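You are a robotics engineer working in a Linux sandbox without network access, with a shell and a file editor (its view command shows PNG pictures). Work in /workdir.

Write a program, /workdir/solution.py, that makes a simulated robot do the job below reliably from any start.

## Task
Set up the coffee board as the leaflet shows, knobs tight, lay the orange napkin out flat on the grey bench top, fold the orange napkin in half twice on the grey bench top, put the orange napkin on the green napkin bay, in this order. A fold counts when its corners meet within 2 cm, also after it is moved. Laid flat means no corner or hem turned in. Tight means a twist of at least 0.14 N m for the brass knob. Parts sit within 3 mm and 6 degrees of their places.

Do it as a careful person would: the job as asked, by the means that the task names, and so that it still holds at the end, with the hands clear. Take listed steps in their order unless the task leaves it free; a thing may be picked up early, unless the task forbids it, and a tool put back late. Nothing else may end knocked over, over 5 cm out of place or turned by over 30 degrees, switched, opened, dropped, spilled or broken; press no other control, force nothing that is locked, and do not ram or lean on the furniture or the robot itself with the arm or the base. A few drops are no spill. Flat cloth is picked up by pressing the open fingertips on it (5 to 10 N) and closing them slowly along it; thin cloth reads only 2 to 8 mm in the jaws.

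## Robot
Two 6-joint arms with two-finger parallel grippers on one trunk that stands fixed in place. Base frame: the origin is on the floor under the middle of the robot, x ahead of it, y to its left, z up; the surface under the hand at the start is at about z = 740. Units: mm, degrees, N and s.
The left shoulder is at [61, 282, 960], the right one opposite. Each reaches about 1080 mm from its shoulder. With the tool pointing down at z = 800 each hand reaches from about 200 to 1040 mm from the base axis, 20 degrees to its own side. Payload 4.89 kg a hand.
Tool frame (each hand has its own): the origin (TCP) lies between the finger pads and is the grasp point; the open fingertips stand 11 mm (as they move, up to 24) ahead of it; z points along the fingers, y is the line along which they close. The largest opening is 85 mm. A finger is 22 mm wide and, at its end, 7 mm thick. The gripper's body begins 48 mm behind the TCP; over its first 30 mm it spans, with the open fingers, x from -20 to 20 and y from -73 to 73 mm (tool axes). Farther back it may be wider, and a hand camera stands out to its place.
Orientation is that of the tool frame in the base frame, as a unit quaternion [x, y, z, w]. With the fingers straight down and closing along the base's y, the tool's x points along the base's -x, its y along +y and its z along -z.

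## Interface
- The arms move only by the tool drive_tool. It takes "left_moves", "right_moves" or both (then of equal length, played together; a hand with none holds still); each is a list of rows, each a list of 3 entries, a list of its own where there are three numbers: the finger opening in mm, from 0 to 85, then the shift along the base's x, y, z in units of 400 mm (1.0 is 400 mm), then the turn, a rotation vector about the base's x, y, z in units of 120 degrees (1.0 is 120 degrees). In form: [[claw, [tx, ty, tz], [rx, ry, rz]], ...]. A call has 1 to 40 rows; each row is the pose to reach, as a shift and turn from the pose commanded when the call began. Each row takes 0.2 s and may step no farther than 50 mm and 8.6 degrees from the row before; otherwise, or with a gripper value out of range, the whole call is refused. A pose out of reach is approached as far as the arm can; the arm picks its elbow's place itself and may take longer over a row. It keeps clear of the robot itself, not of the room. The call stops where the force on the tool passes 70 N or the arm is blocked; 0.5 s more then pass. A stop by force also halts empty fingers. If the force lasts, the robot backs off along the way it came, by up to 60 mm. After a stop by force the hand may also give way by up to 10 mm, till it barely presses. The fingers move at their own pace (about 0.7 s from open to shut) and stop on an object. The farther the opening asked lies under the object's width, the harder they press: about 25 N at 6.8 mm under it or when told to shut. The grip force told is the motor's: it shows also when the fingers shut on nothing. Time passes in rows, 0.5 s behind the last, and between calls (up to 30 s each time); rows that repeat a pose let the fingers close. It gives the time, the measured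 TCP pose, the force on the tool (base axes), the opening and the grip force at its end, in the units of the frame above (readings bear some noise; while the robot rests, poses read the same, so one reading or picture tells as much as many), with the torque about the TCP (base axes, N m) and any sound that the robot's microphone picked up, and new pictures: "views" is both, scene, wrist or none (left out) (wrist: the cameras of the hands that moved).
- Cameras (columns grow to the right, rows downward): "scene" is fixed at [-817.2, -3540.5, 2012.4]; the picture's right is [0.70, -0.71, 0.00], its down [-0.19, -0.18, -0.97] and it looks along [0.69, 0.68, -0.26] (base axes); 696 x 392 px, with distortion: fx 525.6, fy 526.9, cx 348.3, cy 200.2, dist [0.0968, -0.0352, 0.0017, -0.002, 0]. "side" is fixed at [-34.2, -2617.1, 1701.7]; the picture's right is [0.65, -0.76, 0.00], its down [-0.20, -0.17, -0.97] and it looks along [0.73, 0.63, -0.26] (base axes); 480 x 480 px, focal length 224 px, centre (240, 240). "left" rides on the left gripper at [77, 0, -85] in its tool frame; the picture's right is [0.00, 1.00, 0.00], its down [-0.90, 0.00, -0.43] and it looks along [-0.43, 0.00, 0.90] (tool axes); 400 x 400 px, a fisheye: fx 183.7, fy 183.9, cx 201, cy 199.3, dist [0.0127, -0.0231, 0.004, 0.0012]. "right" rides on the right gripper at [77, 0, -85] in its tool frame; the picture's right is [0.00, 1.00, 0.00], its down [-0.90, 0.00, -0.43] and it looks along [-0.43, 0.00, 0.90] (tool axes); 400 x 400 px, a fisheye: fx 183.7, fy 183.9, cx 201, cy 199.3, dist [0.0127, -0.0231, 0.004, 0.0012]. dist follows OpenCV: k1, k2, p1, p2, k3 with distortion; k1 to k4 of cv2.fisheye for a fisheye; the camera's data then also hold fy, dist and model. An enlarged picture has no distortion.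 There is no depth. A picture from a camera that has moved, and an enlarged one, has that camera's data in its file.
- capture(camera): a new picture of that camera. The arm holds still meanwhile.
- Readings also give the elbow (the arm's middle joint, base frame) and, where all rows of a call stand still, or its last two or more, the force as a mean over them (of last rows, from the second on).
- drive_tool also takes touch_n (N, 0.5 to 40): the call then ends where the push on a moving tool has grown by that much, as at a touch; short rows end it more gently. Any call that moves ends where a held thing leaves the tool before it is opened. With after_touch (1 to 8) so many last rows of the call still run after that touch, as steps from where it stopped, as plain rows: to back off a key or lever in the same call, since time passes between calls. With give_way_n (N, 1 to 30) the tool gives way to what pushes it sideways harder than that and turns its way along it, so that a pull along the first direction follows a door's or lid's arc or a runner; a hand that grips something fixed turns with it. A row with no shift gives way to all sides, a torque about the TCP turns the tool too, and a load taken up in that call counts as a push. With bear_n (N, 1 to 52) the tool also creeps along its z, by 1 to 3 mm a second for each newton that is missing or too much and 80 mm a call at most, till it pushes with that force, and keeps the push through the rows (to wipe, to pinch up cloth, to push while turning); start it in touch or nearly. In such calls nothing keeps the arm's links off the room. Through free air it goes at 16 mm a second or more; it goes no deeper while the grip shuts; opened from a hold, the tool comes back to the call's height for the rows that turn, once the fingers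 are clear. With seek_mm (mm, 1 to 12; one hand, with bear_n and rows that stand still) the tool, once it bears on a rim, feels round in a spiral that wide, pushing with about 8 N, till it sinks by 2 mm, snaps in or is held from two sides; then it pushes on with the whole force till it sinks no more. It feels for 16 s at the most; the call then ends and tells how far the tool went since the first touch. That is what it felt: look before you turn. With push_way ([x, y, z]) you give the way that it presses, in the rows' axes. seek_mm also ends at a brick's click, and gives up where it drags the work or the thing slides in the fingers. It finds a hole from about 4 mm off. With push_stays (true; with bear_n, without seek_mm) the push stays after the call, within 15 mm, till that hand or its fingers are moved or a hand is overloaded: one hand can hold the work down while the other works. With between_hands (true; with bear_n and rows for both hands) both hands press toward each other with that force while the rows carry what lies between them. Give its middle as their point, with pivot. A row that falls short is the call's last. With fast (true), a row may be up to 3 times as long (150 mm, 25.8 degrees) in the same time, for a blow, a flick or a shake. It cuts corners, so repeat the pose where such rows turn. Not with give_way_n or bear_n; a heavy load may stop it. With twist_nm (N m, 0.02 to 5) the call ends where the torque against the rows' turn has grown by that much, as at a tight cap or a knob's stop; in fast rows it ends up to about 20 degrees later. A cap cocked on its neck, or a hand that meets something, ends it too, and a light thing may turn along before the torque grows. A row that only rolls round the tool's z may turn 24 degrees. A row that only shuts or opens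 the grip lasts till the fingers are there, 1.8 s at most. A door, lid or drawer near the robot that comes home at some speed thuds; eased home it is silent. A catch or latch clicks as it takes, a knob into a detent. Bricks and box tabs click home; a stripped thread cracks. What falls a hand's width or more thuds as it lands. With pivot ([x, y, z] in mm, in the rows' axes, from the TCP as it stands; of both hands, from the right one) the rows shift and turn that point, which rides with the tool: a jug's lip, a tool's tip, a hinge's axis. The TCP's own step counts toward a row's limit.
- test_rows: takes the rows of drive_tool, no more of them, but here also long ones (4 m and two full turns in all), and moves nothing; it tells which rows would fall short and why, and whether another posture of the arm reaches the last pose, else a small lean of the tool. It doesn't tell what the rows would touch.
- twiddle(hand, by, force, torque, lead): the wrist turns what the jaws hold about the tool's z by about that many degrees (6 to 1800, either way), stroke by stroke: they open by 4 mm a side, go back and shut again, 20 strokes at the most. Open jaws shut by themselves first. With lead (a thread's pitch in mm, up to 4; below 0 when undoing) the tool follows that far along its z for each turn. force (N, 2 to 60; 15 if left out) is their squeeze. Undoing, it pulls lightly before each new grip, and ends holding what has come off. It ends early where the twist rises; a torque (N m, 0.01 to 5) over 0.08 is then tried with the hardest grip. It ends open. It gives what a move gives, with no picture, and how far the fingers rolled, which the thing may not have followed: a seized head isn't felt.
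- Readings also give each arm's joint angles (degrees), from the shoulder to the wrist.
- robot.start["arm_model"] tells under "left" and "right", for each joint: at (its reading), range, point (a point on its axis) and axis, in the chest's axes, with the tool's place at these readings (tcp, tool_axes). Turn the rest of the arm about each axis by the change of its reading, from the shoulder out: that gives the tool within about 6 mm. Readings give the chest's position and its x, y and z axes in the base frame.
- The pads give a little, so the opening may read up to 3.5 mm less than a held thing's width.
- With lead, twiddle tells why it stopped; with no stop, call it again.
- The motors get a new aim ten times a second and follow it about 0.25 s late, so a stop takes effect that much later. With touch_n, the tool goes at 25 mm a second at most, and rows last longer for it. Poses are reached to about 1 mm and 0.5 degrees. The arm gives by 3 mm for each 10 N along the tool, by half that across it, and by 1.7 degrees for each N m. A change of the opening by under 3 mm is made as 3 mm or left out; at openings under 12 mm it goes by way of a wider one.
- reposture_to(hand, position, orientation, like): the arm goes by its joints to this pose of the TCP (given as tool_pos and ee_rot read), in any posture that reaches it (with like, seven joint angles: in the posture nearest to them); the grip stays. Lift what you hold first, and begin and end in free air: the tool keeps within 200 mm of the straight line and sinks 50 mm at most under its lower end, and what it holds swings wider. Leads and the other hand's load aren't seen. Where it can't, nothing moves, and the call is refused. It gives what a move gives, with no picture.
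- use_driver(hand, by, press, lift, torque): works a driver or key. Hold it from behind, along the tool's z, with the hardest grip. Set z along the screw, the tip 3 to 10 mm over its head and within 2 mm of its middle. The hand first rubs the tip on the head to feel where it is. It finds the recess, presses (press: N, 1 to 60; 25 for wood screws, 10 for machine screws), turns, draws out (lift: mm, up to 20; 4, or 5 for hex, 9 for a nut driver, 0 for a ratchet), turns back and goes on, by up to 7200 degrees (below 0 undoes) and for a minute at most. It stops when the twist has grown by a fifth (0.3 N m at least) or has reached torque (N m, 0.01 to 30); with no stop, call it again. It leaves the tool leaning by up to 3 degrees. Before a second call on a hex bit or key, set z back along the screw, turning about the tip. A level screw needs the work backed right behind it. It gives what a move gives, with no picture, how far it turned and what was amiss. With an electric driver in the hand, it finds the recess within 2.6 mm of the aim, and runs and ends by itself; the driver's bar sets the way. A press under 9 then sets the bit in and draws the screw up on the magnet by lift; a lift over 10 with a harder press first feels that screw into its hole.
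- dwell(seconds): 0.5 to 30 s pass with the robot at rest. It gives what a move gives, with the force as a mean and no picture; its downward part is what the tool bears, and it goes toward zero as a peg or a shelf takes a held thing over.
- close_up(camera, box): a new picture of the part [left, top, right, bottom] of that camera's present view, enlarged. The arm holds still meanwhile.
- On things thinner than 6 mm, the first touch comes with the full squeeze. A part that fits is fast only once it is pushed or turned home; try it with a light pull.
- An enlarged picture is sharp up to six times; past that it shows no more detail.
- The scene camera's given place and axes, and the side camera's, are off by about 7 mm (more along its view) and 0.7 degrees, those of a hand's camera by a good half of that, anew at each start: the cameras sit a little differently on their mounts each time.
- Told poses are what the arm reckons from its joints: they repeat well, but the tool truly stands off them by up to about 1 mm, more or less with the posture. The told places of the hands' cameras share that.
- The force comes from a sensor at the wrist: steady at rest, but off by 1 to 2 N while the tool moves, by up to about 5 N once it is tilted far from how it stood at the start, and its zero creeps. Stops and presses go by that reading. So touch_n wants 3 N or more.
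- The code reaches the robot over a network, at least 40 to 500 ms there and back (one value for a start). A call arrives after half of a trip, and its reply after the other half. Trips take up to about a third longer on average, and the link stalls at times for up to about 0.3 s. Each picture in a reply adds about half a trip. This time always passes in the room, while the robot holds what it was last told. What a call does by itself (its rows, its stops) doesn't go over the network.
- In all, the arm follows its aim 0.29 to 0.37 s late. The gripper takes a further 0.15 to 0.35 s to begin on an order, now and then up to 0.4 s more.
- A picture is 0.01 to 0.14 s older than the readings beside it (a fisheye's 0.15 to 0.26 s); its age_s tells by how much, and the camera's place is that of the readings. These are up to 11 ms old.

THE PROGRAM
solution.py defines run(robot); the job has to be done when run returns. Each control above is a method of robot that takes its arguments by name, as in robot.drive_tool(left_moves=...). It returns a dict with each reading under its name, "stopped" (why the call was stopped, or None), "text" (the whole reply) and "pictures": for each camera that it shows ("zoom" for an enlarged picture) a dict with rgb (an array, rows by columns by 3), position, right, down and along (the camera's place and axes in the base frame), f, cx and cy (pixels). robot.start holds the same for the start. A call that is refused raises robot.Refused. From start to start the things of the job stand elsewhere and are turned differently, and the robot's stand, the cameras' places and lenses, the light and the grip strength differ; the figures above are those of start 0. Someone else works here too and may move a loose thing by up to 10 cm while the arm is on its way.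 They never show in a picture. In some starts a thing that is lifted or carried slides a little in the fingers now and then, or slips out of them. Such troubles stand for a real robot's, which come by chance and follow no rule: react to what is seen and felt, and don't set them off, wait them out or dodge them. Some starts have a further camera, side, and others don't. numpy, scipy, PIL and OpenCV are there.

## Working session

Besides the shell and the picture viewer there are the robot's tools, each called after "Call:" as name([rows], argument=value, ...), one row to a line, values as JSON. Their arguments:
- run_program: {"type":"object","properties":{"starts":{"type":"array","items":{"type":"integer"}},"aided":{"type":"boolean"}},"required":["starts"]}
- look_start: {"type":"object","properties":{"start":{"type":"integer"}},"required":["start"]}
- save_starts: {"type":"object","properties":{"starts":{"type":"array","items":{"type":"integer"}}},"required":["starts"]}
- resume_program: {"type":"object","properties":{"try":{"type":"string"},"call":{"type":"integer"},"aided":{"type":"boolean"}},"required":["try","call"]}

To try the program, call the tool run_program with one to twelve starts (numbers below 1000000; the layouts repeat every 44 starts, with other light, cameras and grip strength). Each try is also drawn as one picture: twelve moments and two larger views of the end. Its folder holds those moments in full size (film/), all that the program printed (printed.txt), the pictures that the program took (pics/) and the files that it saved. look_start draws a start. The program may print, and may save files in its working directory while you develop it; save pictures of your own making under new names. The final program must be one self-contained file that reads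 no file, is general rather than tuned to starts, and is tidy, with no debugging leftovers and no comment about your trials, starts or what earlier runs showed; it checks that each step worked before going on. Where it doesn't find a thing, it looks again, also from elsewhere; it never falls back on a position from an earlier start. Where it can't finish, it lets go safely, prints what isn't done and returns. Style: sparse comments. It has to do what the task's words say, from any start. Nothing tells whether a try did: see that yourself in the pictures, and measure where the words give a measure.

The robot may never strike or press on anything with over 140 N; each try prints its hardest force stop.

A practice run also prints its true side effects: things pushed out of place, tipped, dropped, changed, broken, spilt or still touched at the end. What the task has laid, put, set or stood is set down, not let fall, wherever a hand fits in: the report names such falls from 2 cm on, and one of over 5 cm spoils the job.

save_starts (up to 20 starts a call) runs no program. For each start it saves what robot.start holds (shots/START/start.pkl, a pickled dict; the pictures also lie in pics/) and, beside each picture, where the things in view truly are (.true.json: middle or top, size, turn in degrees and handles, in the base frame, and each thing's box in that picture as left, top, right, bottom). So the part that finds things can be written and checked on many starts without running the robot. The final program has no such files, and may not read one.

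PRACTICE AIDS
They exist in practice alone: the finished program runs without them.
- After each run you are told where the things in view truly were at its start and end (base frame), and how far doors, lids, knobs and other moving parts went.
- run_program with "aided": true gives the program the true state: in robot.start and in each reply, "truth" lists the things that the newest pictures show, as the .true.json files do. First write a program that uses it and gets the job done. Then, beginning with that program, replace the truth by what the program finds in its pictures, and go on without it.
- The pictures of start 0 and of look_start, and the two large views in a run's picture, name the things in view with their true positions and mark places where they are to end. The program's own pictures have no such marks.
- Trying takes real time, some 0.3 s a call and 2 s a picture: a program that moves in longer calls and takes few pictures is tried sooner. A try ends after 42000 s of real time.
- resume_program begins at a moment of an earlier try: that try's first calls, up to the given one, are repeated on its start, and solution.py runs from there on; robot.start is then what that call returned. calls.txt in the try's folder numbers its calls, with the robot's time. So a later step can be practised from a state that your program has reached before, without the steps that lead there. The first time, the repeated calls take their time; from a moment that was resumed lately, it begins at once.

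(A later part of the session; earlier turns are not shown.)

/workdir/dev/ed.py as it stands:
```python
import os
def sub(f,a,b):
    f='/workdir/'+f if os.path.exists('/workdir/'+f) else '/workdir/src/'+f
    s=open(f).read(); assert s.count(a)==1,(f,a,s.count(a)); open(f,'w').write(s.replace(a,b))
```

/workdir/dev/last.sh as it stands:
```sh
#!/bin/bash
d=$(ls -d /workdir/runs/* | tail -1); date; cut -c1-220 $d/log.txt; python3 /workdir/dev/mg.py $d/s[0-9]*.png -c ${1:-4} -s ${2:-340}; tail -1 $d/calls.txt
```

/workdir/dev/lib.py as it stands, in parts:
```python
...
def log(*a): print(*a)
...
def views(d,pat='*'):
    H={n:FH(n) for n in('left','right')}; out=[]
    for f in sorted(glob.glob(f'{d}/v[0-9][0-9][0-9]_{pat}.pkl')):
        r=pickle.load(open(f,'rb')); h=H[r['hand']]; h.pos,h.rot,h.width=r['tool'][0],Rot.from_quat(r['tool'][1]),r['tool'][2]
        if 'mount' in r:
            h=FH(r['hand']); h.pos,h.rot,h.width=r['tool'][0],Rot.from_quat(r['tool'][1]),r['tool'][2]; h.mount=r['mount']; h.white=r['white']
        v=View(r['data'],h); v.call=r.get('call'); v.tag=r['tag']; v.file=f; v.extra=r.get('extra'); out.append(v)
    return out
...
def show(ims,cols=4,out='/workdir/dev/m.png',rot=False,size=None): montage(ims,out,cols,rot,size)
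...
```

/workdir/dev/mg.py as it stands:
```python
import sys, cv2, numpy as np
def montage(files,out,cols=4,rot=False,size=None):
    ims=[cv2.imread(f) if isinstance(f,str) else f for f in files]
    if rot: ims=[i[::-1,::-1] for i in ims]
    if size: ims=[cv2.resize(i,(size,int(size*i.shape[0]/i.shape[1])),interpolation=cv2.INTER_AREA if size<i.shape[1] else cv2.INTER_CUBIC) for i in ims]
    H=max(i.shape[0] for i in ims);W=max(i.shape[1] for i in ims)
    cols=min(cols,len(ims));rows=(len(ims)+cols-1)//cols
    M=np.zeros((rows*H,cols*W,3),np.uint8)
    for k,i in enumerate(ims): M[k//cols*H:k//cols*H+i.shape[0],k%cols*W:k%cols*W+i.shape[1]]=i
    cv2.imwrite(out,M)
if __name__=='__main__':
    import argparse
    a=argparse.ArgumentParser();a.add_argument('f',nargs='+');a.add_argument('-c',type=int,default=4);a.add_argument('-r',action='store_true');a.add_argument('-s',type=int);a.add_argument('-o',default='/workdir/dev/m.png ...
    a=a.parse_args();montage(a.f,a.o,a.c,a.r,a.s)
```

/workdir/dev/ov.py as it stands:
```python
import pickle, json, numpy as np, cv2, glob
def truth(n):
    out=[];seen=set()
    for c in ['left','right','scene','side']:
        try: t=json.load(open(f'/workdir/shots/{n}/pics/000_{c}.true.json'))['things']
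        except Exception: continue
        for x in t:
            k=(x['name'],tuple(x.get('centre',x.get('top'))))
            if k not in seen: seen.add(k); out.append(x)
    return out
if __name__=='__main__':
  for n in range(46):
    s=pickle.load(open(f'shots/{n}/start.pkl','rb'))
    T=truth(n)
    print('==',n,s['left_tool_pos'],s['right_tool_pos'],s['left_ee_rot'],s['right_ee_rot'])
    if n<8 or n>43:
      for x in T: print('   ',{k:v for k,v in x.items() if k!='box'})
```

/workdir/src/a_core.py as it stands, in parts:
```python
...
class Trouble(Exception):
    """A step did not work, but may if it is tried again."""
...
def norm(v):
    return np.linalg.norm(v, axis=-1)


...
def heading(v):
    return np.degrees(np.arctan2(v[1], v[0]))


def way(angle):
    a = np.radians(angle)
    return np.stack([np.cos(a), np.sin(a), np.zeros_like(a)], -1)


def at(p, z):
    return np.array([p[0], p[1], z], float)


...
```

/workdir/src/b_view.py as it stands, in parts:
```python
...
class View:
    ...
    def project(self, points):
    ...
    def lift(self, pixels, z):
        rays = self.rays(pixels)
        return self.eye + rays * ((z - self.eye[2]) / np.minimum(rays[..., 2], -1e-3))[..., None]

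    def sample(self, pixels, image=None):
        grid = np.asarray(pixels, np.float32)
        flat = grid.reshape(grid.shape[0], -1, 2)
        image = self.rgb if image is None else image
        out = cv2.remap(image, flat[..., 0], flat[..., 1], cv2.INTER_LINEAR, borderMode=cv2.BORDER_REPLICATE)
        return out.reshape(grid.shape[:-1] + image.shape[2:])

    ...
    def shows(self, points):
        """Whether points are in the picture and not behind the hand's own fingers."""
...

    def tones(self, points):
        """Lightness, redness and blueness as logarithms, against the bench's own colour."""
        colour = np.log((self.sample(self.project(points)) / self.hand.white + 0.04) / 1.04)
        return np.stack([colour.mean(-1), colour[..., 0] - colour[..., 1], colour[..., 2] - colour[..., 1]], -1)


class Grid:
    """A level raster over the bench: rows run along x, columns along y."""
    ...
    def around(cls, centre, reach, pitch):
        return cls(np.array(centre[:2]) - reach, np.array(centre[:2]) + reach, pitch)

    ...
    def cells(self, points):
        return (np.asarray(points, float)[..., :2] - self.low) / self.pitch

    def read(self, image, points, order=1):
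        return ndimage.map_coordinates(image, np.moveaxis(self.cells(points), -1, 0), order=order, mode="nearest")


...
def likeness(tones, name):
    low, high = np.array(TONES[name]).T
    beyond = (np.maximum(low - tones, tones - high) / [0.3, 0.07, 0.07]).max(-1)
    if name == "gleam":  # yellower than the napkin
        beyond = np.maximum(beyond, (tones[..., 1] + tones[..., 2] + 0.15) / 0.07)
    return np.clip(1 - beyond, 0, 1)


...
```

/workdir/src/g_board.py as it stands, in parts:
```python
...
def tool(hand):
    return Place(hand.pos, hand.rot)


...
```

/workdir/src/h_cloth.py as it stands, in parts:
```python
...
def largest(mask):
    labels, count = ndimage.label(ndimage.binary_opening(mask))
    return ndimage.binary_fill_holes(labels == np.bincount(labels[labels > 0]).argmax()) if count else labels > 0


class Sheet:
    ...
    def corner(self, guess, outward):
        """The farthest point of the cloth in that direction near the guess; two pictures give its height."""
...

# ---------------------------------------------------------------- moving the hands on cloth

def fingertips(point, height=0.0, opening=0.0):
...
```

View /workdir/dev/m.png

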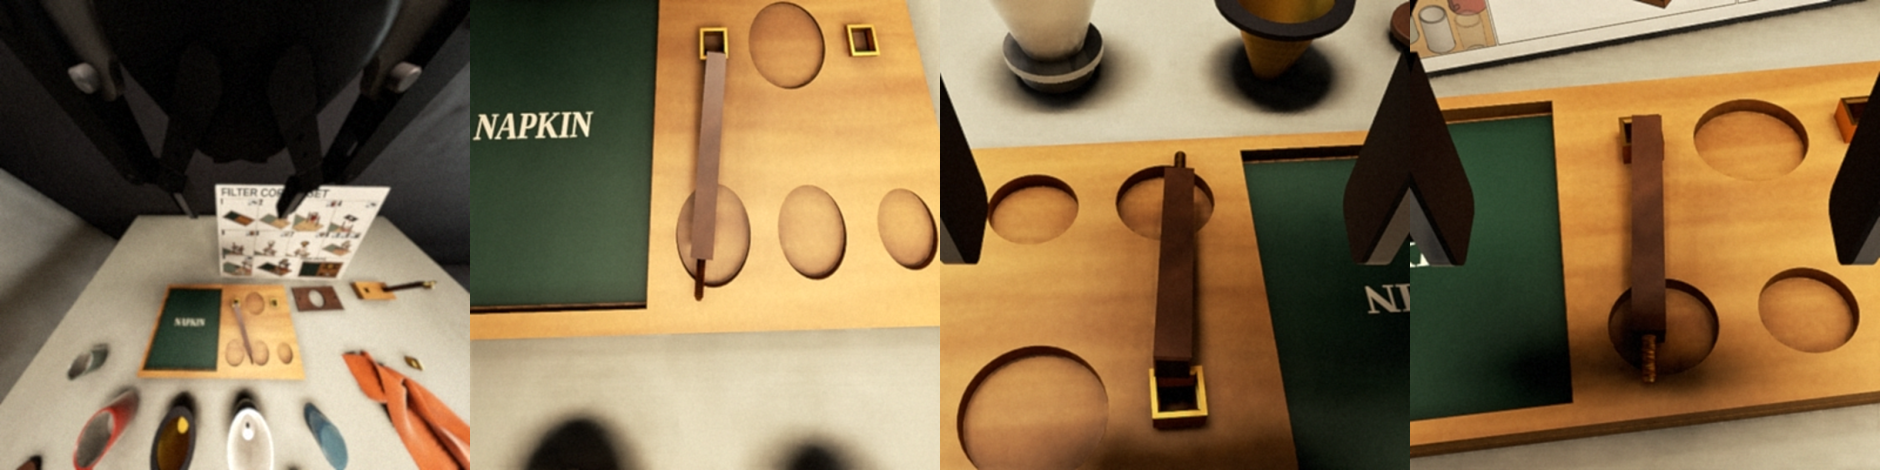

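```bash
cd /workdir && grep -h -B1 " found " runs/06[1-5]_*/log.txt | grep -v "^--" | cut -c1-170 | paste - - | sed 's/flipped.*colour/c/' | cut -c1-230; python3 - <<'E'
exec(open('/workdir/dev/lib.py').read())
v=views('runs/065_start112','strays')[0]
print(v.focal, v.tones(np.array([[x,212,775.] for x in (700,720,740,760,780)])), v.tones(np.array([[x,232,756.] for x in (720,740,760,780)])))
v=views('runs/065_start107','first')[0]
print(v.tones(np.array([[x,207,774.] for x in (650,670,690,710)])), v.tones(np.array([[x,187,756.] for x in (670,690)])))
print([ (w.file[-14:],w.extra[2]) for w in views('runs/065_start107','first')[:3]+views('runs/065_start107','end')[:5]])
E
```

```text
   poses [540. 241. 760.] [(0.26, 5, -167), (0.79, 90, 50)] c 0.9	 found milk pot [540.32 241.4  760.24] 90 50 [([540.0, 241.0, 761.0], 90)]
   check sugar pot [619.47 659.89 740.  ] 0.0 0.93 1.0	 found sugar pot [619.47 659.89 760.  ] 0 0 [([620.0, 660.0, 760.0], 0)]
   poses [ 876. -290.  741.] [(0.86, 6, 163), (0.5, 103, -18), (0.83, 6, 164)] c 1.0	 found knob [ 875.83 -289.79  748.19] 6 163 [([873.0, -166.0, 748.0], 0), ([877.0, -290.0, 748.0], 0)]
   poses [ 718. -169.  746.] [(0.27, 2, -5), (0.7, 93, 96), (0.32, 3, -67)] c 1.0	 found knob [ 722.06 -169.44  757.57] 93 96 [([781.0, -52.0, 751.0], 86), ([877.0, -290.0, 748.0], 0)]
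   poses [778. -52. 755.] [(0.63, 17, 169), (0.95, 86, -162), (0.64, 176, -56)] c 1.0	 found knob [780.64 -51.79 750.31] 86 -162 [([781.0, -52.0, 751.0], 86), ([877.0, -290.0, 748.0], 0)]
   check post [ 906.64 -152.54  746.  ] 96.6 0.82 0.96	 found post [ 908.1  -152.63  810.98] 1 -4 [([910.0, -152.0, 811.0], 0), ([494.0, -210.0, 747.0], 90)]
   check sugar pot [680.02 612.41 740.  ] 0.0 0.92 1.0	 found sugar pot [680.02 612.41 760.  ] 0 0 [([681.0, 613.0, 760.0], 0)]
   poses [966.  69. 752.] [(0.5, 9, 115), (0.96, 87, 141), (0.57, 14, -179)] c 0.89	 found knob [967.91  70.13 749.86] 87 141 [([669.0, -205.0, 748.0], 0), ([968.0, 70.0, 751.0], 86)]
   poses [746. 192. 761.] [(0.28, 9, 89), (0.2, 57, -21)] c 0.17	RESULT EXC filter Lost('the filter is not to be found on the bench')
   poses [1049. -503.  772.] [(0.16, 1, 34), (0.36, 68, -90), (0.36, 68, -90)] c 1.0	RESULT EXC dripper Lost('the dripper is not to be found on the bench')
   poses [ 872. -122.  810.] [(0.81, 1, 77), (0.29, 94, 84), (0.19, 80, 69)] c 0.67	 found post [ 872.15 -122.32  811.09] 1 77 [([872.0, -121.0, 811.0], 0), ([768.0, -242.0, 747.0], 90)]
   poses [ 807. -451.  772.] [(0.15, 8, -174), (0.41, 69, -90), (0.44, 62, -90)] c 1.0	RESULT EXC dripper Lost('the dripper is not to be found on the bench')
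   poses [601.  70. 761.] [(0.38, 14, -24), (0.87, 87, -42)] c 1.0	 found glass [601.85  69.32 759.33] 87 -42 [([602.0, 70.0, 760.0], 87)]
   poses [788. 461. 747.] [(0.17, 3, -51), (0.54, 92, -91), (0.66, 77, -99)] c 0.0	RESULT EXC post Lost('the post is not to be found on the bench')
   poses [485. 447. 764.] [(0.18, 19, -121), (0.85, 57, 150)] c 0.61	 found filter [484.39 447.32 761.15] 57 150 [([485.0, 448.0, 761.0], 56)]
   check sugar pot [478.88 628.46 740.  ] 0.0 0.94 0.94	 found sugar pot [478.88 628.46 760.  ] 0 0 [([479.0, 629.0, 760.0], 0)]
   check dripper [521.21 209.41 740.  ] 0.0 0.96 0.89	 found dripper [521.21 209.41 771.  ] 0 0 [([521.0, 210.0, 771.0], 0)]
   poses [634.  21. 772.] [(0.29, 14, 120), (0.87, 81, -83)] c 0.8	 found milk pot [636.35  21.38 764.02] 81 -83 [([635.0, 22.0, 765.0], 81)]
   poses [ 883. -128.  746.] [(0.47, 21, -137), (0.72, 87, 63), (0.45, 167, 68)] c 0.66	 found knob [ 882.   -128.87  750.58] 87 63 [([881.0, -129.0, 751.0], 86), ([755.0, -241.0, 748.0], 0)]
   poses [ 645. -162.  747.] [(0.19, 2, 97), (0.89, 89, -150), (0.86, 89, -151)] c 1.0	 found post [ 644.59 -162.01  747.18] 89 -150 [([654.0, -272.0, 811.0], 0), ([644.0, -161.0, 747.0], 90)]
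   poses [553. 501. 761.] [(0.32, 7, 115), (0.84, 90, 27)] c 1.0	 found sugar pot [552.78 501.31 763.08] 90 27 [([552.0, 501.0, 763.0], 90)]
   poses [600. 363. 772.] [(0.23, 13, 107), (0.75, 81, 41), (0.72, 81, 40)] c 1.0	 found dripper [600.79 363.17 771.95] 81 41 [([601.0, 363.0, 772.0], 81)]
   poses [597. 367. 771.] [(0.27, 5, 32), (0.76, 81, 42), (0.74, 81, 43)] c 1.0	 found dripper [596.66 366.39 772.27] 81 42 [([597.0, 367.0, 772.0], 81)]
   poses [596. 362. 770.] [(0.24, 4, 18), (0.75, 81, 53), (0.23, 65, -161)] c 1.0	 found dripper [596.25 361.82 771.15] 81 53 [([596.0, 362.0, 771.0], 81)]
   poses [544. 408. 762.] [(0.31, 10, 64), (0.94, 57, 121)] c 0.67	 found filter [544.44 407.85 761.41] 57 121 [([545.0, 408.0, 761.0], 56)]
   poses [496. 119. 761.] [(0.34, 12, -12), (0.86, 90, 162)] c 1.0	 found milk pot [495.95 119.17 761.07] 90 162 [([497.0, 119.0, 761.0], 90)]
   check sugar pot [570.78 732.87 740.  ] 0.0 0.85 0.75	 found sugar pot [570.78 732.87 760.  ] 0 0 [([571.0, 733.0, 760.0], 0)]
   poses [662. -79. 755.] [(0.29, 4, -62), (0.68, 93, 92), (0.68, 91, -87)] c 0.19	 found post [664.09 -79.12 743.87] 93 92 [([730.0, -38.0, 811.0], 0), ([665.0, -79.0, 747.0], 90)]
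   poses [714. 464. 776.] [(0.33, 11, 69), (0.86, 90, 0)] c 0.78	 found mug [713.6  464.48 777.42] 90 0 [([714.0, 456.0, 771.0], 90)]
   poses [563.  76. 751.] [(0.36, 10, -44), (0.7, 86, -73)] c 0.94	 found glass [562.19  78.57 759.91] 86 -73 [([562.0, 79.0, 760.0], 87)]
   check post [790.95 167.82 740.  ] -0.2 0.15 0.47	RESULT EXC post Lost('the post is not to be found on the bench')
   poses [590. 297. 769.] [(0.17, 6, 84), (0.68, 81, -76), (0.67, 81, -76)] c 1.0	 found dripper [589.82 297.99 771.58] 81 -76 [([590.0, 298.0, 772.0], 81)]
   poses [748. -76. 751.] [(0.65, 5, 103), (0.91, 90, 97), (0.62, 3, -46)] c 0.89	 found knob [748.87 -76.36 750.  ] 90 97 [([1020.0, -31.0, 748.0], 0), ([749.0, -76.0, 751.0], 86)]
   check mug [587.04 585.1  740.  ] -78.5 0.78 0.85	 found mug [587.04 585.1  770.  ] 0 0 [([577.0, 583.0, 770.0], 0)]
   poses [ 799. -192.  733.] [(0.78, 6, -34), (0.56, 85, -34), (0.78, 4, -59)] c 0.83	 found knob [ 800.53 -193.33  748.44] 4 -59 [([749.0, -138.0, 748.0], 0), ([801.0, -194.0, 748.0], 0)]
   poses [653. 677. 749.] [(1.13, 0, 32), (0.4, 89, -138)] c 0.81	 found sugar pot [651.86 677.   760.15] 0 32 [([652.0, 678.0, 760.0], 0)]
   poses [815. -89. 752.] [(0.62, 2, 175), (0.9, 88, -73), (0.61, 4, -82)] c 0.86	 found knob [816.23 -89.91 750.76] 88 -73 [([817.0, -90.0, 751.0], 86), ([801.0, -194.0, 748.0], 0)]
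   poses [637. 212. 764.] [(0.23, 6, -16), (0.76, 90, -11)] c 0.78	 found milk pot [634.84 195.1  761.24] 90 -11 [([635.0, 195.0, 761.0], 90)]
   poses [505. 385. 763.] [(0.2, 7, 163), (0.95, 56, -132)] c 0.72	 found filter [505.23 384.32 760.91] 56 -132 [([506.0, 385.0, 761.0], 56)]
   check sugar pot [665.03 772.55 740.  ] 0.0 0.95 0.84	 found sugar pot [665.03 772.55 760.  ] 0 0 [([665.0, 772.0, 760.0], 0)]
   poses [ 747. -113.  747.] [(0.84, 5, 87), (0.56, 78, -105), (0.83, 5, 87)] c 1.0	 found knob [ 746.78 -113.27  747.66] 5 87 []
   check mug [545.83 589.52 740.  ] -111.8 0.93 0.85	 found mug [545.83 589.52 770.  ] 0 0 []
   check glass [473.31 266.95 740.  ] 0.0 0.98 0.75	 found glass [473.31 266.95 771.  ] 0 0 []
   poses [ 749. -122.  749.] [(0.86, 1, 49), (0.34, 81, 108), (1.05, 180, -115)] c 1.0	 found knob [ 749.58 -123.22  747.75] 180 -115 []
   poses [614. -47. 744.] [(0.69, 5, 139), (0.55, 96, -32), (0.87, 172, -45)] c 1.0	 found knob [614.24 -47.01 747.38] 172 -45 [([567.0, -188.0, 748.0], 0), ([614.0, -46.0, 748.0], 180)]
   check dripper [469.81 211.89 740.  ] 0.0 0.72 1.0	 found dripper [469.81 211.89 771.  ] 0 0 [([469.0, 212.0, 771.0], 0)]
   check post holder [ 774.4  -287.83  740.  ] 89.8 0.74 1.0	 found post holder [ 774.4  -287.83  752.  ] 0 0 []
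   poses [ 733. -289.  732.] [(0.76, 4, 133), (0.61, 86, 137), (0.76, 5, -50)] c 0.94	 found knob [ 733.78 -290.78  748.28] 4 133 [([734.0, -291.0, 748.0], 0), ([759.0, 305.0, 876.0], 0)]
   poses [1089. -511.  775.] [(0.16, 10, -170), (0.32, 66, 144), (0.17, 52, 131)] c 1.0	TROUBLE Lost('the dripper is not to be found on the bench')
   check glass [551.07 158.12 740.  ] 0.0 0.98 0.86	 found glass [551.07 158.12 771.  ] 0 0 [([551.0, 158.0, 771.0], 0)]
   poses [835. -94. 748.] [(0.82, 4, -174), (0.53, 85, -169), (0.8, 176, 6)] c 1.0	 found knob [835.64 -94.01 747.91] 4 -174 [([741.0, 356.0, 876.0], 0), ([836.0, -93.0, 748.0], 0)]
   poses [732. -57. 754.] [(0.71, 1, 65), (0.87, 92, 86), (0.66, 6, -101)] c 0.88	 found knob [732.4  -57.25 750.45] 92 86 [([741.0, 356.0, 876.0], 0), ([732.0, -57.0, 751.0], 90)]
   poses [ 591. -196.  749.] [(0.81, 5, -84), (0.55, 84, -75), (0.83, 5, -103)] c 1.0	 found knob [ 590.54 -192.91  747.87] 5 -103 [([605.0, -137.0, 748.0], 0), ([590.0, -193.0, 748.0], 0)]
   poses [1131.  -39.  748.] [(0.07, 0, -155), (0.58, 90, -90), (0.41, 90, -90)] c 0.5	 found post [1144.3   -34.64  733.11] 90 -90 [([707.0, 371.0, 763.0], 90), ([658.0, -120.0, 811.0], 0)]
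   poses [793. 199. 734.] [(0.75, 2, -147), (0.52, 95, -129), (0.88, 173, 49)] c 1.0	 found knob [790.45 195.86 747.83] 173 49 []
   check post holder [ 775.92 -107.98  740.  ] 114.5 0.99 1.0	 found post holder [ 775.92 -107.98  752.  ] 0 0 []
   check post holder [ 793.99 -132.07  740.  ] 101.0 0.97 1.0	 found post holder [ 793.99 -132.07  752.  ] 0 0 []
   poses [534. 587. 768.] [(0.31, 2, -162), (0.82, 89, 86)] c 1.0	 found sugar pot [535.02 587.75 762.54] 89 86 [([534.0, 587.0, 763.0], 90)]
   poses [699. 586. 765.] [(0.4, 5, 153), (0.69, 80, -92), (0.42, 11, 52)] c 0.0	TROUBLE Lost('the knob is not to be found on the bench')
   poses [810. 161. 748.] [(0.86, 1, -133), (0.46, 81, 94), (1.01, 178, 27)] c 1.0	 found knob [810.14 160.74 747.86] 178 27 []
   poses [ 735. -139.  756.] [(0.61, 1, 128), (0.88, 92, -89), (0.56, 7, 173)] c 0.94	 found knob [ 734.86 -138.55  750.49] 92 -89 [([758.0, 330.0, 876.0], 0), ([735.0, -139.0, 751.0], 90)]
   poses [ 724. -138.  753.] [(0.71, 2, 137), (0.9, 92, -86), (0.7, 1, 172)] c 0.75	 found knob [ 724.11 -138.37  750.29] 92 -86 [([758.0, 330.0, 876.0], 0), ([724.0, -139.0, 751.0], 86)]
   poses [846. -56. 748.] [(0.8, 5, -5), (0.55, 86, -160), (0.81, 4, 180)] c 1.0	 found knob [846.4  -55.97 748.08] 4 180 [([847.0, -55.0, 748.0], 0), ([798.0, 209.0, 876.0], 0)]
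   poses [758.  18. 747.] [(0.84, 4, 126), (0.62, 81, -48), (0.81, 175, -41)] c 1.0	 found knob [758.35  17.6  747.37] 4 126 [([867.0, -286.0, 748.0], 0), ([759.0, 17.0, 748.0], 0)]
   poses [790.  38. 744.] [(0.86, 5, -110), (0.55, 85, -117), (0.84, 6, -110)] c 0.98	 found knob [789.58  37.31 747.79] 5 -110 [([789.0, 37.0, 748.0], 0), ([799.0, 247.0, 876.0], 0)]
   check filter [538.54 315.7  740.  ] 0.0 0.89 1.0	 found filter [538.54 315.7  762.5 ] 0 0 [([539.0, 316.0, 762.0], 0)]
   poses [ 640. -162.  737.] [(0.75, 3, 8), (0.47, 83, -34), (0.74, 3, 13)] c 0.89	 found knob [ 641.83 -161.96  747.47] 3 8 [([814.0, 380.0, 876.0], 0), ([642.0, -163.0, 748.0], 0)]
   poses [ 488. -120.  749.] [(0.34, 4, 50)] c 0.35	TROUBLE Lost('the bridge is not to be found on the bench')
   check mug [498.11 465.79 740.  ] 159.3 0.88 1.0	 found mug [498.11 465.79 770.  ] 0 0 [([503.0, 476.0, 770.0], 0)]
   poses [545. 350. 763.] [(0.35, 28, -75), (1.03, 56, -80), (1.03, 56, -80)] c 0.83	 found filter [545.09 349.36 760.95] 56 -80 [([546.0, 350.0, 761.0], 56)]
   check bridge [ 772.06 -297.74  740.  ] 124.1 0.8 0.59	 found bridge [ 772.06 -297.74  745.  ] 0 0 [([772.0, -297.0, 745.0], 0)]
   poses [847.  75. 752.] [(0.27, 1, -52), (0.9, 89, 81), (0.9, 89, 81)] c 0.73	 found post [847.81  75.26 747.79] 89 81 [([771.0, 186.0, 813.0], 0), ([847.0, 74.0, 747.0], 90)]
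   check post [ 898.62 -171.62  746.  ] 100.9 0.76 0.5	 found post [ 898.42 -171.58  811.  ] 0 168 [([900.0, -172.0, 811.0], 0), ([910.0, -227.0, 811.0], 0)]
   poses [670. 207. 756.] [(0.46, 2, 97), (0.88, 96, 175), (0.73, 85, 175)] c 1.0	 found post [669.41 207.26 767.11] 96 175 [([671.0, 208.0, 767.0], 97), ([910.0, -228.0, 811.0], 0)]
   poses [ 928. -609.  776.] [(0.22, 9, 85), (0.5, 76, 0), (0.32, 61, -87)] c 0.82	RESULT EXC Lost('the dripper is not to be found on the bench')
   poses [702. 303. 762.] [(0.41, 1, 0), (0.96, 1, -28), (0.96, 1, -29)] c 1.0	 found bridge [702.   302.76 761.06] 1 -28 [([702.0, 303.0, 761.0], 180)]
   poses [ 599. -156.  747.] [(0.86, 4, 44), (0.6, 109, 39), (0.89, 5, 4)] c 0.83	 found knob [ 598.9  -156.06  747.51] 5 4 [([740.0, 393.0, 876.0], 0), ([598.0, -158.0, 748.0], 0)]
   poses [637. 338. 776.] [(1.0, 14, -29), (0.37, 90, -120)] c 0.71	 found milk pot [631.59 341.71 779.42] 14 -29 [([631.0, 341.0, 779.0], 14)]
   poses [656. 278. 777.] [(0.34, 11, 22), (0.74, 86, -6)] c 0.99	 found glass [656.69 277.66 774.95] 86 -6 [([656.0, 277.0, 775.0], 86)]
   poses [706. 258. 764.] [(0.41, 1, 84), (0.88, 91, 164), (0.88, 89, 164)] c 0.89	 found post [687.22 263.37 764.5 ] 89 164 [([771.0, 342.0, 813.0], 0), ([689.0, 263.0, 763.0], 90)]
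   poses [839. 287. 756.] [(0.23, 20, -61), (0.9, 18, 2), (0.9, 18, 0)] c 1.0	 found bridge [838.82 287.4  755.37] 18 2 [([840.0, 287.0, 756.0], 162)]
   poses [884. 204. 746.] [(0.21, 1, -144), (0.57, 89, 89), (0.59, 89, -92)] c 0.84	 found post [882.21 219.92 753.16] 89 -92 [([733.0, 212.0, 768.0], 96), ([831.0, -243.0, 811.0], 0)]
[93.2 93.2] [[-0.28  0.2  -0.19]
 [-0.51  0.24 -0.13]
 [-0.51  0.22 -0.13]
 [-0.4   0.25 -0.23]
 [-0.42  0.28 -0.35]] [[-0.11  0.14 -0.25]
 [-0.27  0.21 -0.28]
 [-0.47  0.28 -0.24]
 [-0.39  0.2  -0.05]]
[[-0.7   0.28 -0.14]
 [-0.64  0.26 -0.09]
 [-0.57  0.26 -0.1 ]
 [-0.5   0.2  -0.08]] [[-0.3   0.18 -0.32]
 [-0.44  0.26 -0.35]]
[('v079_first.pkl', 'post'), ('v127_first.pkl', 'dripper'), ('v130_first.pkl', 'dripper'), ('7/v080_end.pkl', 'post'), ('7/v081_end.pkl', 'post'), ('7/v128_end.pkl', 'dripper'), ('7/v129_end.pkl', 'dripper'), ('7/v152_end.pkl', 'dripper')]
```

```bash
cd /workdir && python3 - <<'E'
exec(open('dev/ed.py').read())
sub('b_view.py','''    def tones(self, points):
        """Lightness, redness and blueness as logarithms, against the bench's own colour."""
        colour = np.log((self.sample(self.project(points)) / self.hand.white + 0.04) / 1.04)''','''    def tones(self, points):
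        """Lightness, redness and blueness as logarithms, against the bench's own colour."""
        colour = np.log((self.sample(self.project(points)) / self.hand.white + 0.04) / 1.04)''')
sub('h_cloth.py','''# ---------------------------------------------------------------- moving the hands on cloth
''','''def gape(view, corner, bearing):
    """How far apart the layers' corners lie in a close view from outside, in which each hem shows as a dark line."""
    points = Grid.around(corner, 60, 0.25).points(corner[2])
    lines = 1.7 * ndimage.gaussian_laplace(np.log(view.rgb[..., 0] + 10), 1.3)
    cloth = largest(view.shows(points) & (likeness(view.tones(points), "orange") > 0.9))
    top = largest(ndimage.binary_opening(cloth & (np.abs(view.sample(view.project(points), lines)) < LINE), iterations=3))
    if not top.any():
        raise Trouble("the napkin's corners are hidden")
    tips = np.array([points[layer][(points[layer] @ way(bearing + by)).argmax()] for layer in (cloth, top) for by in (-22, 0, 22)])
    gape.last = cloth, top, tips  #dev
    return norm(tips[:, None] - tips).max()


# ---------------------------------------------------------------- moving the hands on cloth
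''')
E
cat > dev/t34.py <<'E'
exec(open('/workdir/dev/lib.py').read())
LINE=float(sys.argv[1]); ims=[]
for d in sorted(glob.glob('/workdir/runs/'+(sys.argv[2] if len(sys.argv)>2 else '06[34]*'))):
    for v in views(d,'corner_out'):
        C=v.extra; bearing=heading(v.tool[1].apply([1,0,0])); c=at(v.tool[0]-33*way(bearing),v.tool[0][2]-50)
        g=gape(v,c,bearing); cloth,top,tips=gape.last
        G=Grid.around(c,60,.25); P=G.points(c[2]); im=v.sample(v.project(P))[...,::-1].astype(np.uint8).copy()
        for m,col in ((cloth,(255,255,0)),(top,(255,255,255))): cv2.drawContours(im,cv2.findContours(m.astype(np.uint8),0,1)[0],-1,col,1)
        for p in tips: cv2.circle(im,tuple(G.cells(p).astype(int)[::-1].tolist()),5,(255,0,0),2)
        if C is not None:
            for p in v.lift(v.project(C),c[2]): cv2.circle(im,tuple(G.cells(p).astype(int)[::-1].tolist()),3,(0,255,0),-1)
        t=norm(C[:,None]-C).max() if C is not None else -1
        im=im[::-1,::-1][40:360,80:400].copy(); cv2.putText(im,d[-3:]+f' true {t:.0f} est {g:.0f}',(2,20),0,.7,(255,255,0),2); ims.append(im); print(f'{t:.0f}/{g:.0f}',end=' ')
show(ims,6,size=300)
E
python3 dev/t34.py 0.02
```

```text
15/22 19/30 16/19 11/18 11/15 11/21 16/21 15/21 15/19 3/5 7/9 12/12 13/19 9/7 8/9 14/13 10/14 7/7 6/9 6/5 10/17 16/19 20/15 
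```

View /workdir/dev/m.png

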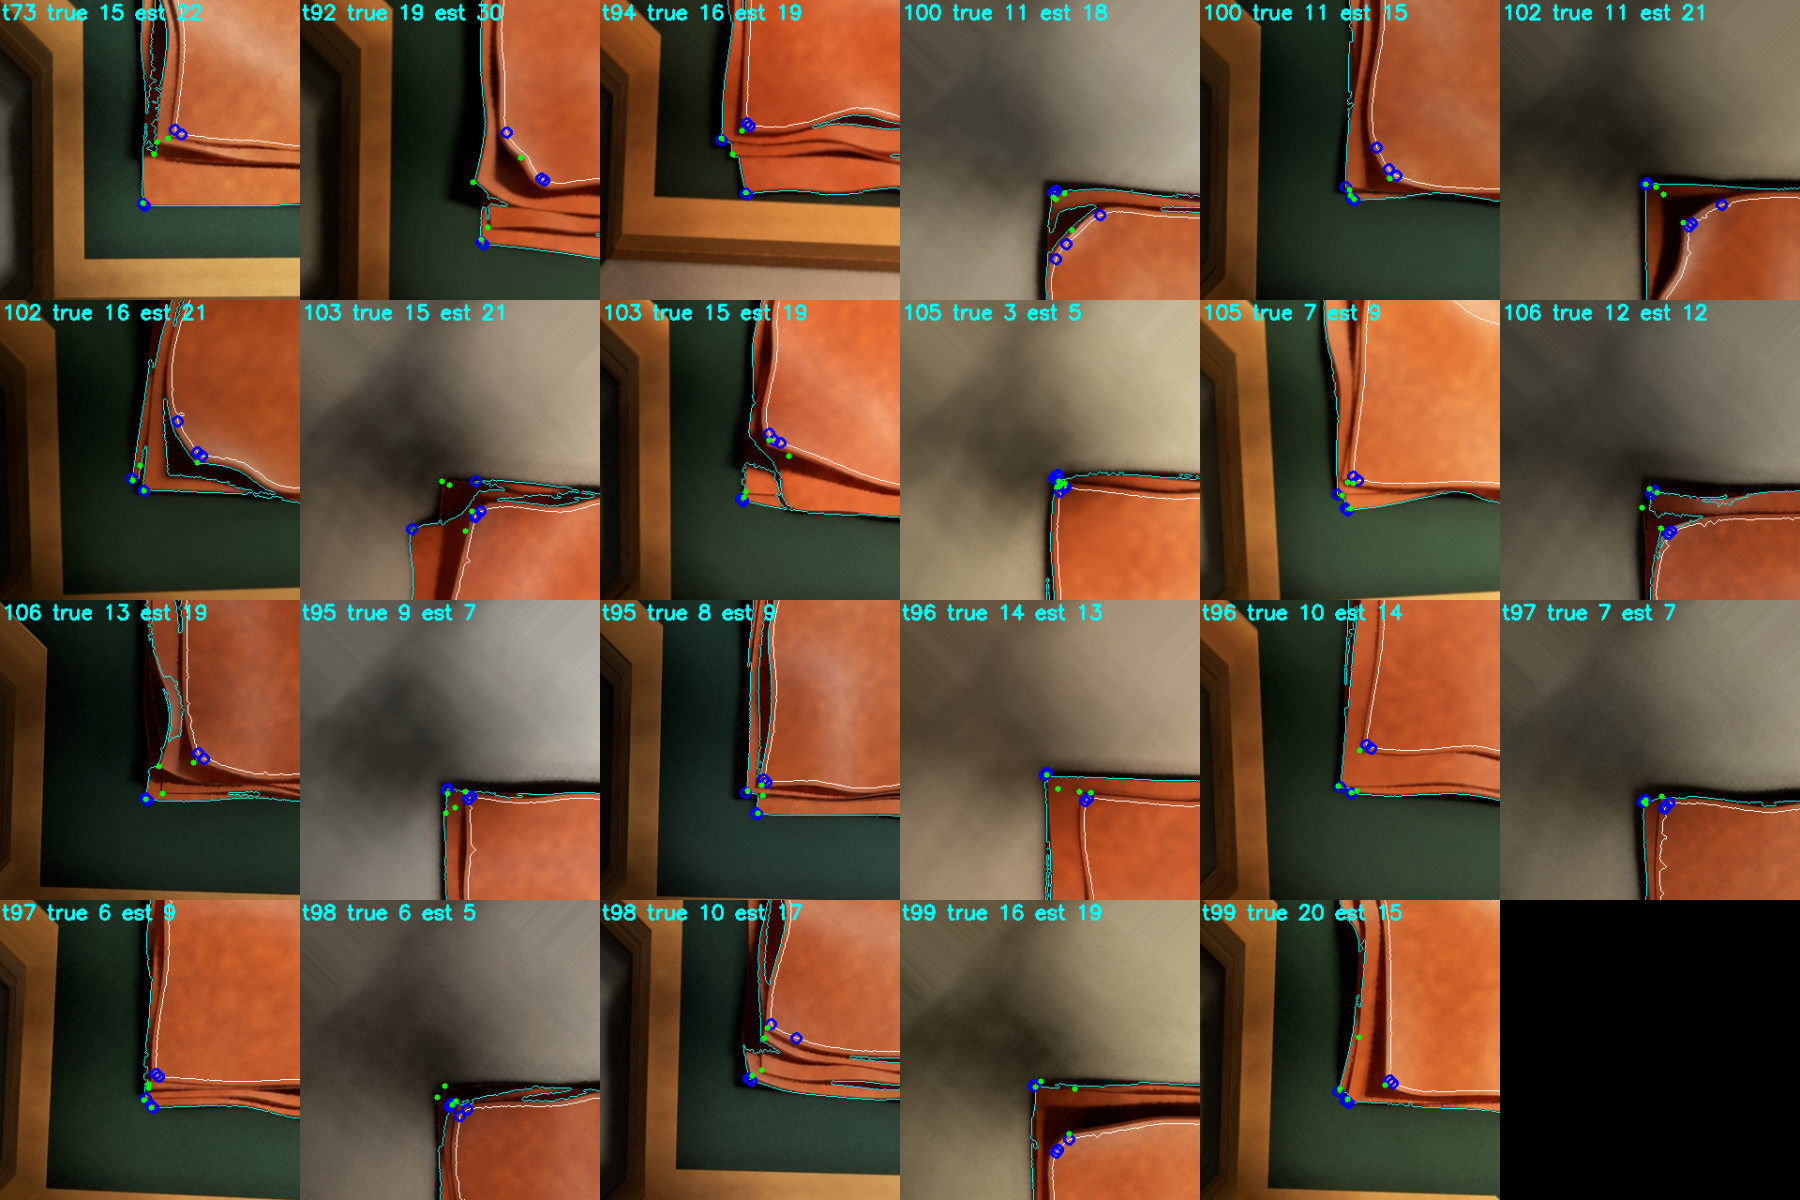

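```bash
cd /workdir && python3 - <<'E'
exec(open('dev/ed.py').read())
sub('h_cloth.py','''    cloth = largest(view.shows(points) & (likeness(view.tones(points), "orange") > 0.9))
    top = largest(ndimage.binary_opening(cloth & (np.abs(view.sample(view.project(points), lines)) < LINE), iterations=3))
    if not top.any():
        raise Trouble("the napkin's corners are hidden")
    tips = np.array([points[layer][(points[layer] @ way(bearing + by)).argmax()] for layer in (cloth, top) for by in (-22, 0, 22)])
''','''    tones = ndimage.gaussian_filter(view.tones(points), (1, 1, 0))
    cloth = largest(view.shows(points) & (tones[..., 1] > 0.3) & (tones[..., 1] + tones[..., 2] > -0.15))
    top = largest(ndimage.binary_erosion(cloth & (view.sample(view.project(points), lines) < LINE), iterations=2))
    if not top.any():
        raise Trouble("the napkin's corners are hidden")
    tips = np.array([points[layer][(points[layer] @ way(bearing + by)).argmax()] + blur * way(bearing)
                     for layer, by, blur in ((cloth, -25, 0), (cloth, 0, 0), (cloth, 25, 0), (top, 0, 1.5))])
''')
E
python3 dev/t34.py 0.03; echo; python3 dev/t34.py 0.012; echo; python3 dev/t34.py 0.02
```

```text
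15/19 19/20 16/17 11/14 11/11 11/14 16/17 15/17 15/15 3/2 7/7 12/11 13/16 9/5 8/7 14/10 10/11 7/5 6/7 6/5 10/14 16/17 20/12 
15/19 19/20 16/17 11/13 11/11 11/14 16/17 15/17 15/15 3/2 7/7 12/11 13/16 9/5 8/7 14/10 10/11 7/5 6/7 6/5 10/14 16/17 20/12 
15/19 19/20 16/17 11/14 11/11 11/14 16/17 15/17 15/15 3/2 7/7 12/11 13/16 9/5 8/7 14/10 10/11 7/5 6/7 6/5 10/14 16/17 20/12 
```

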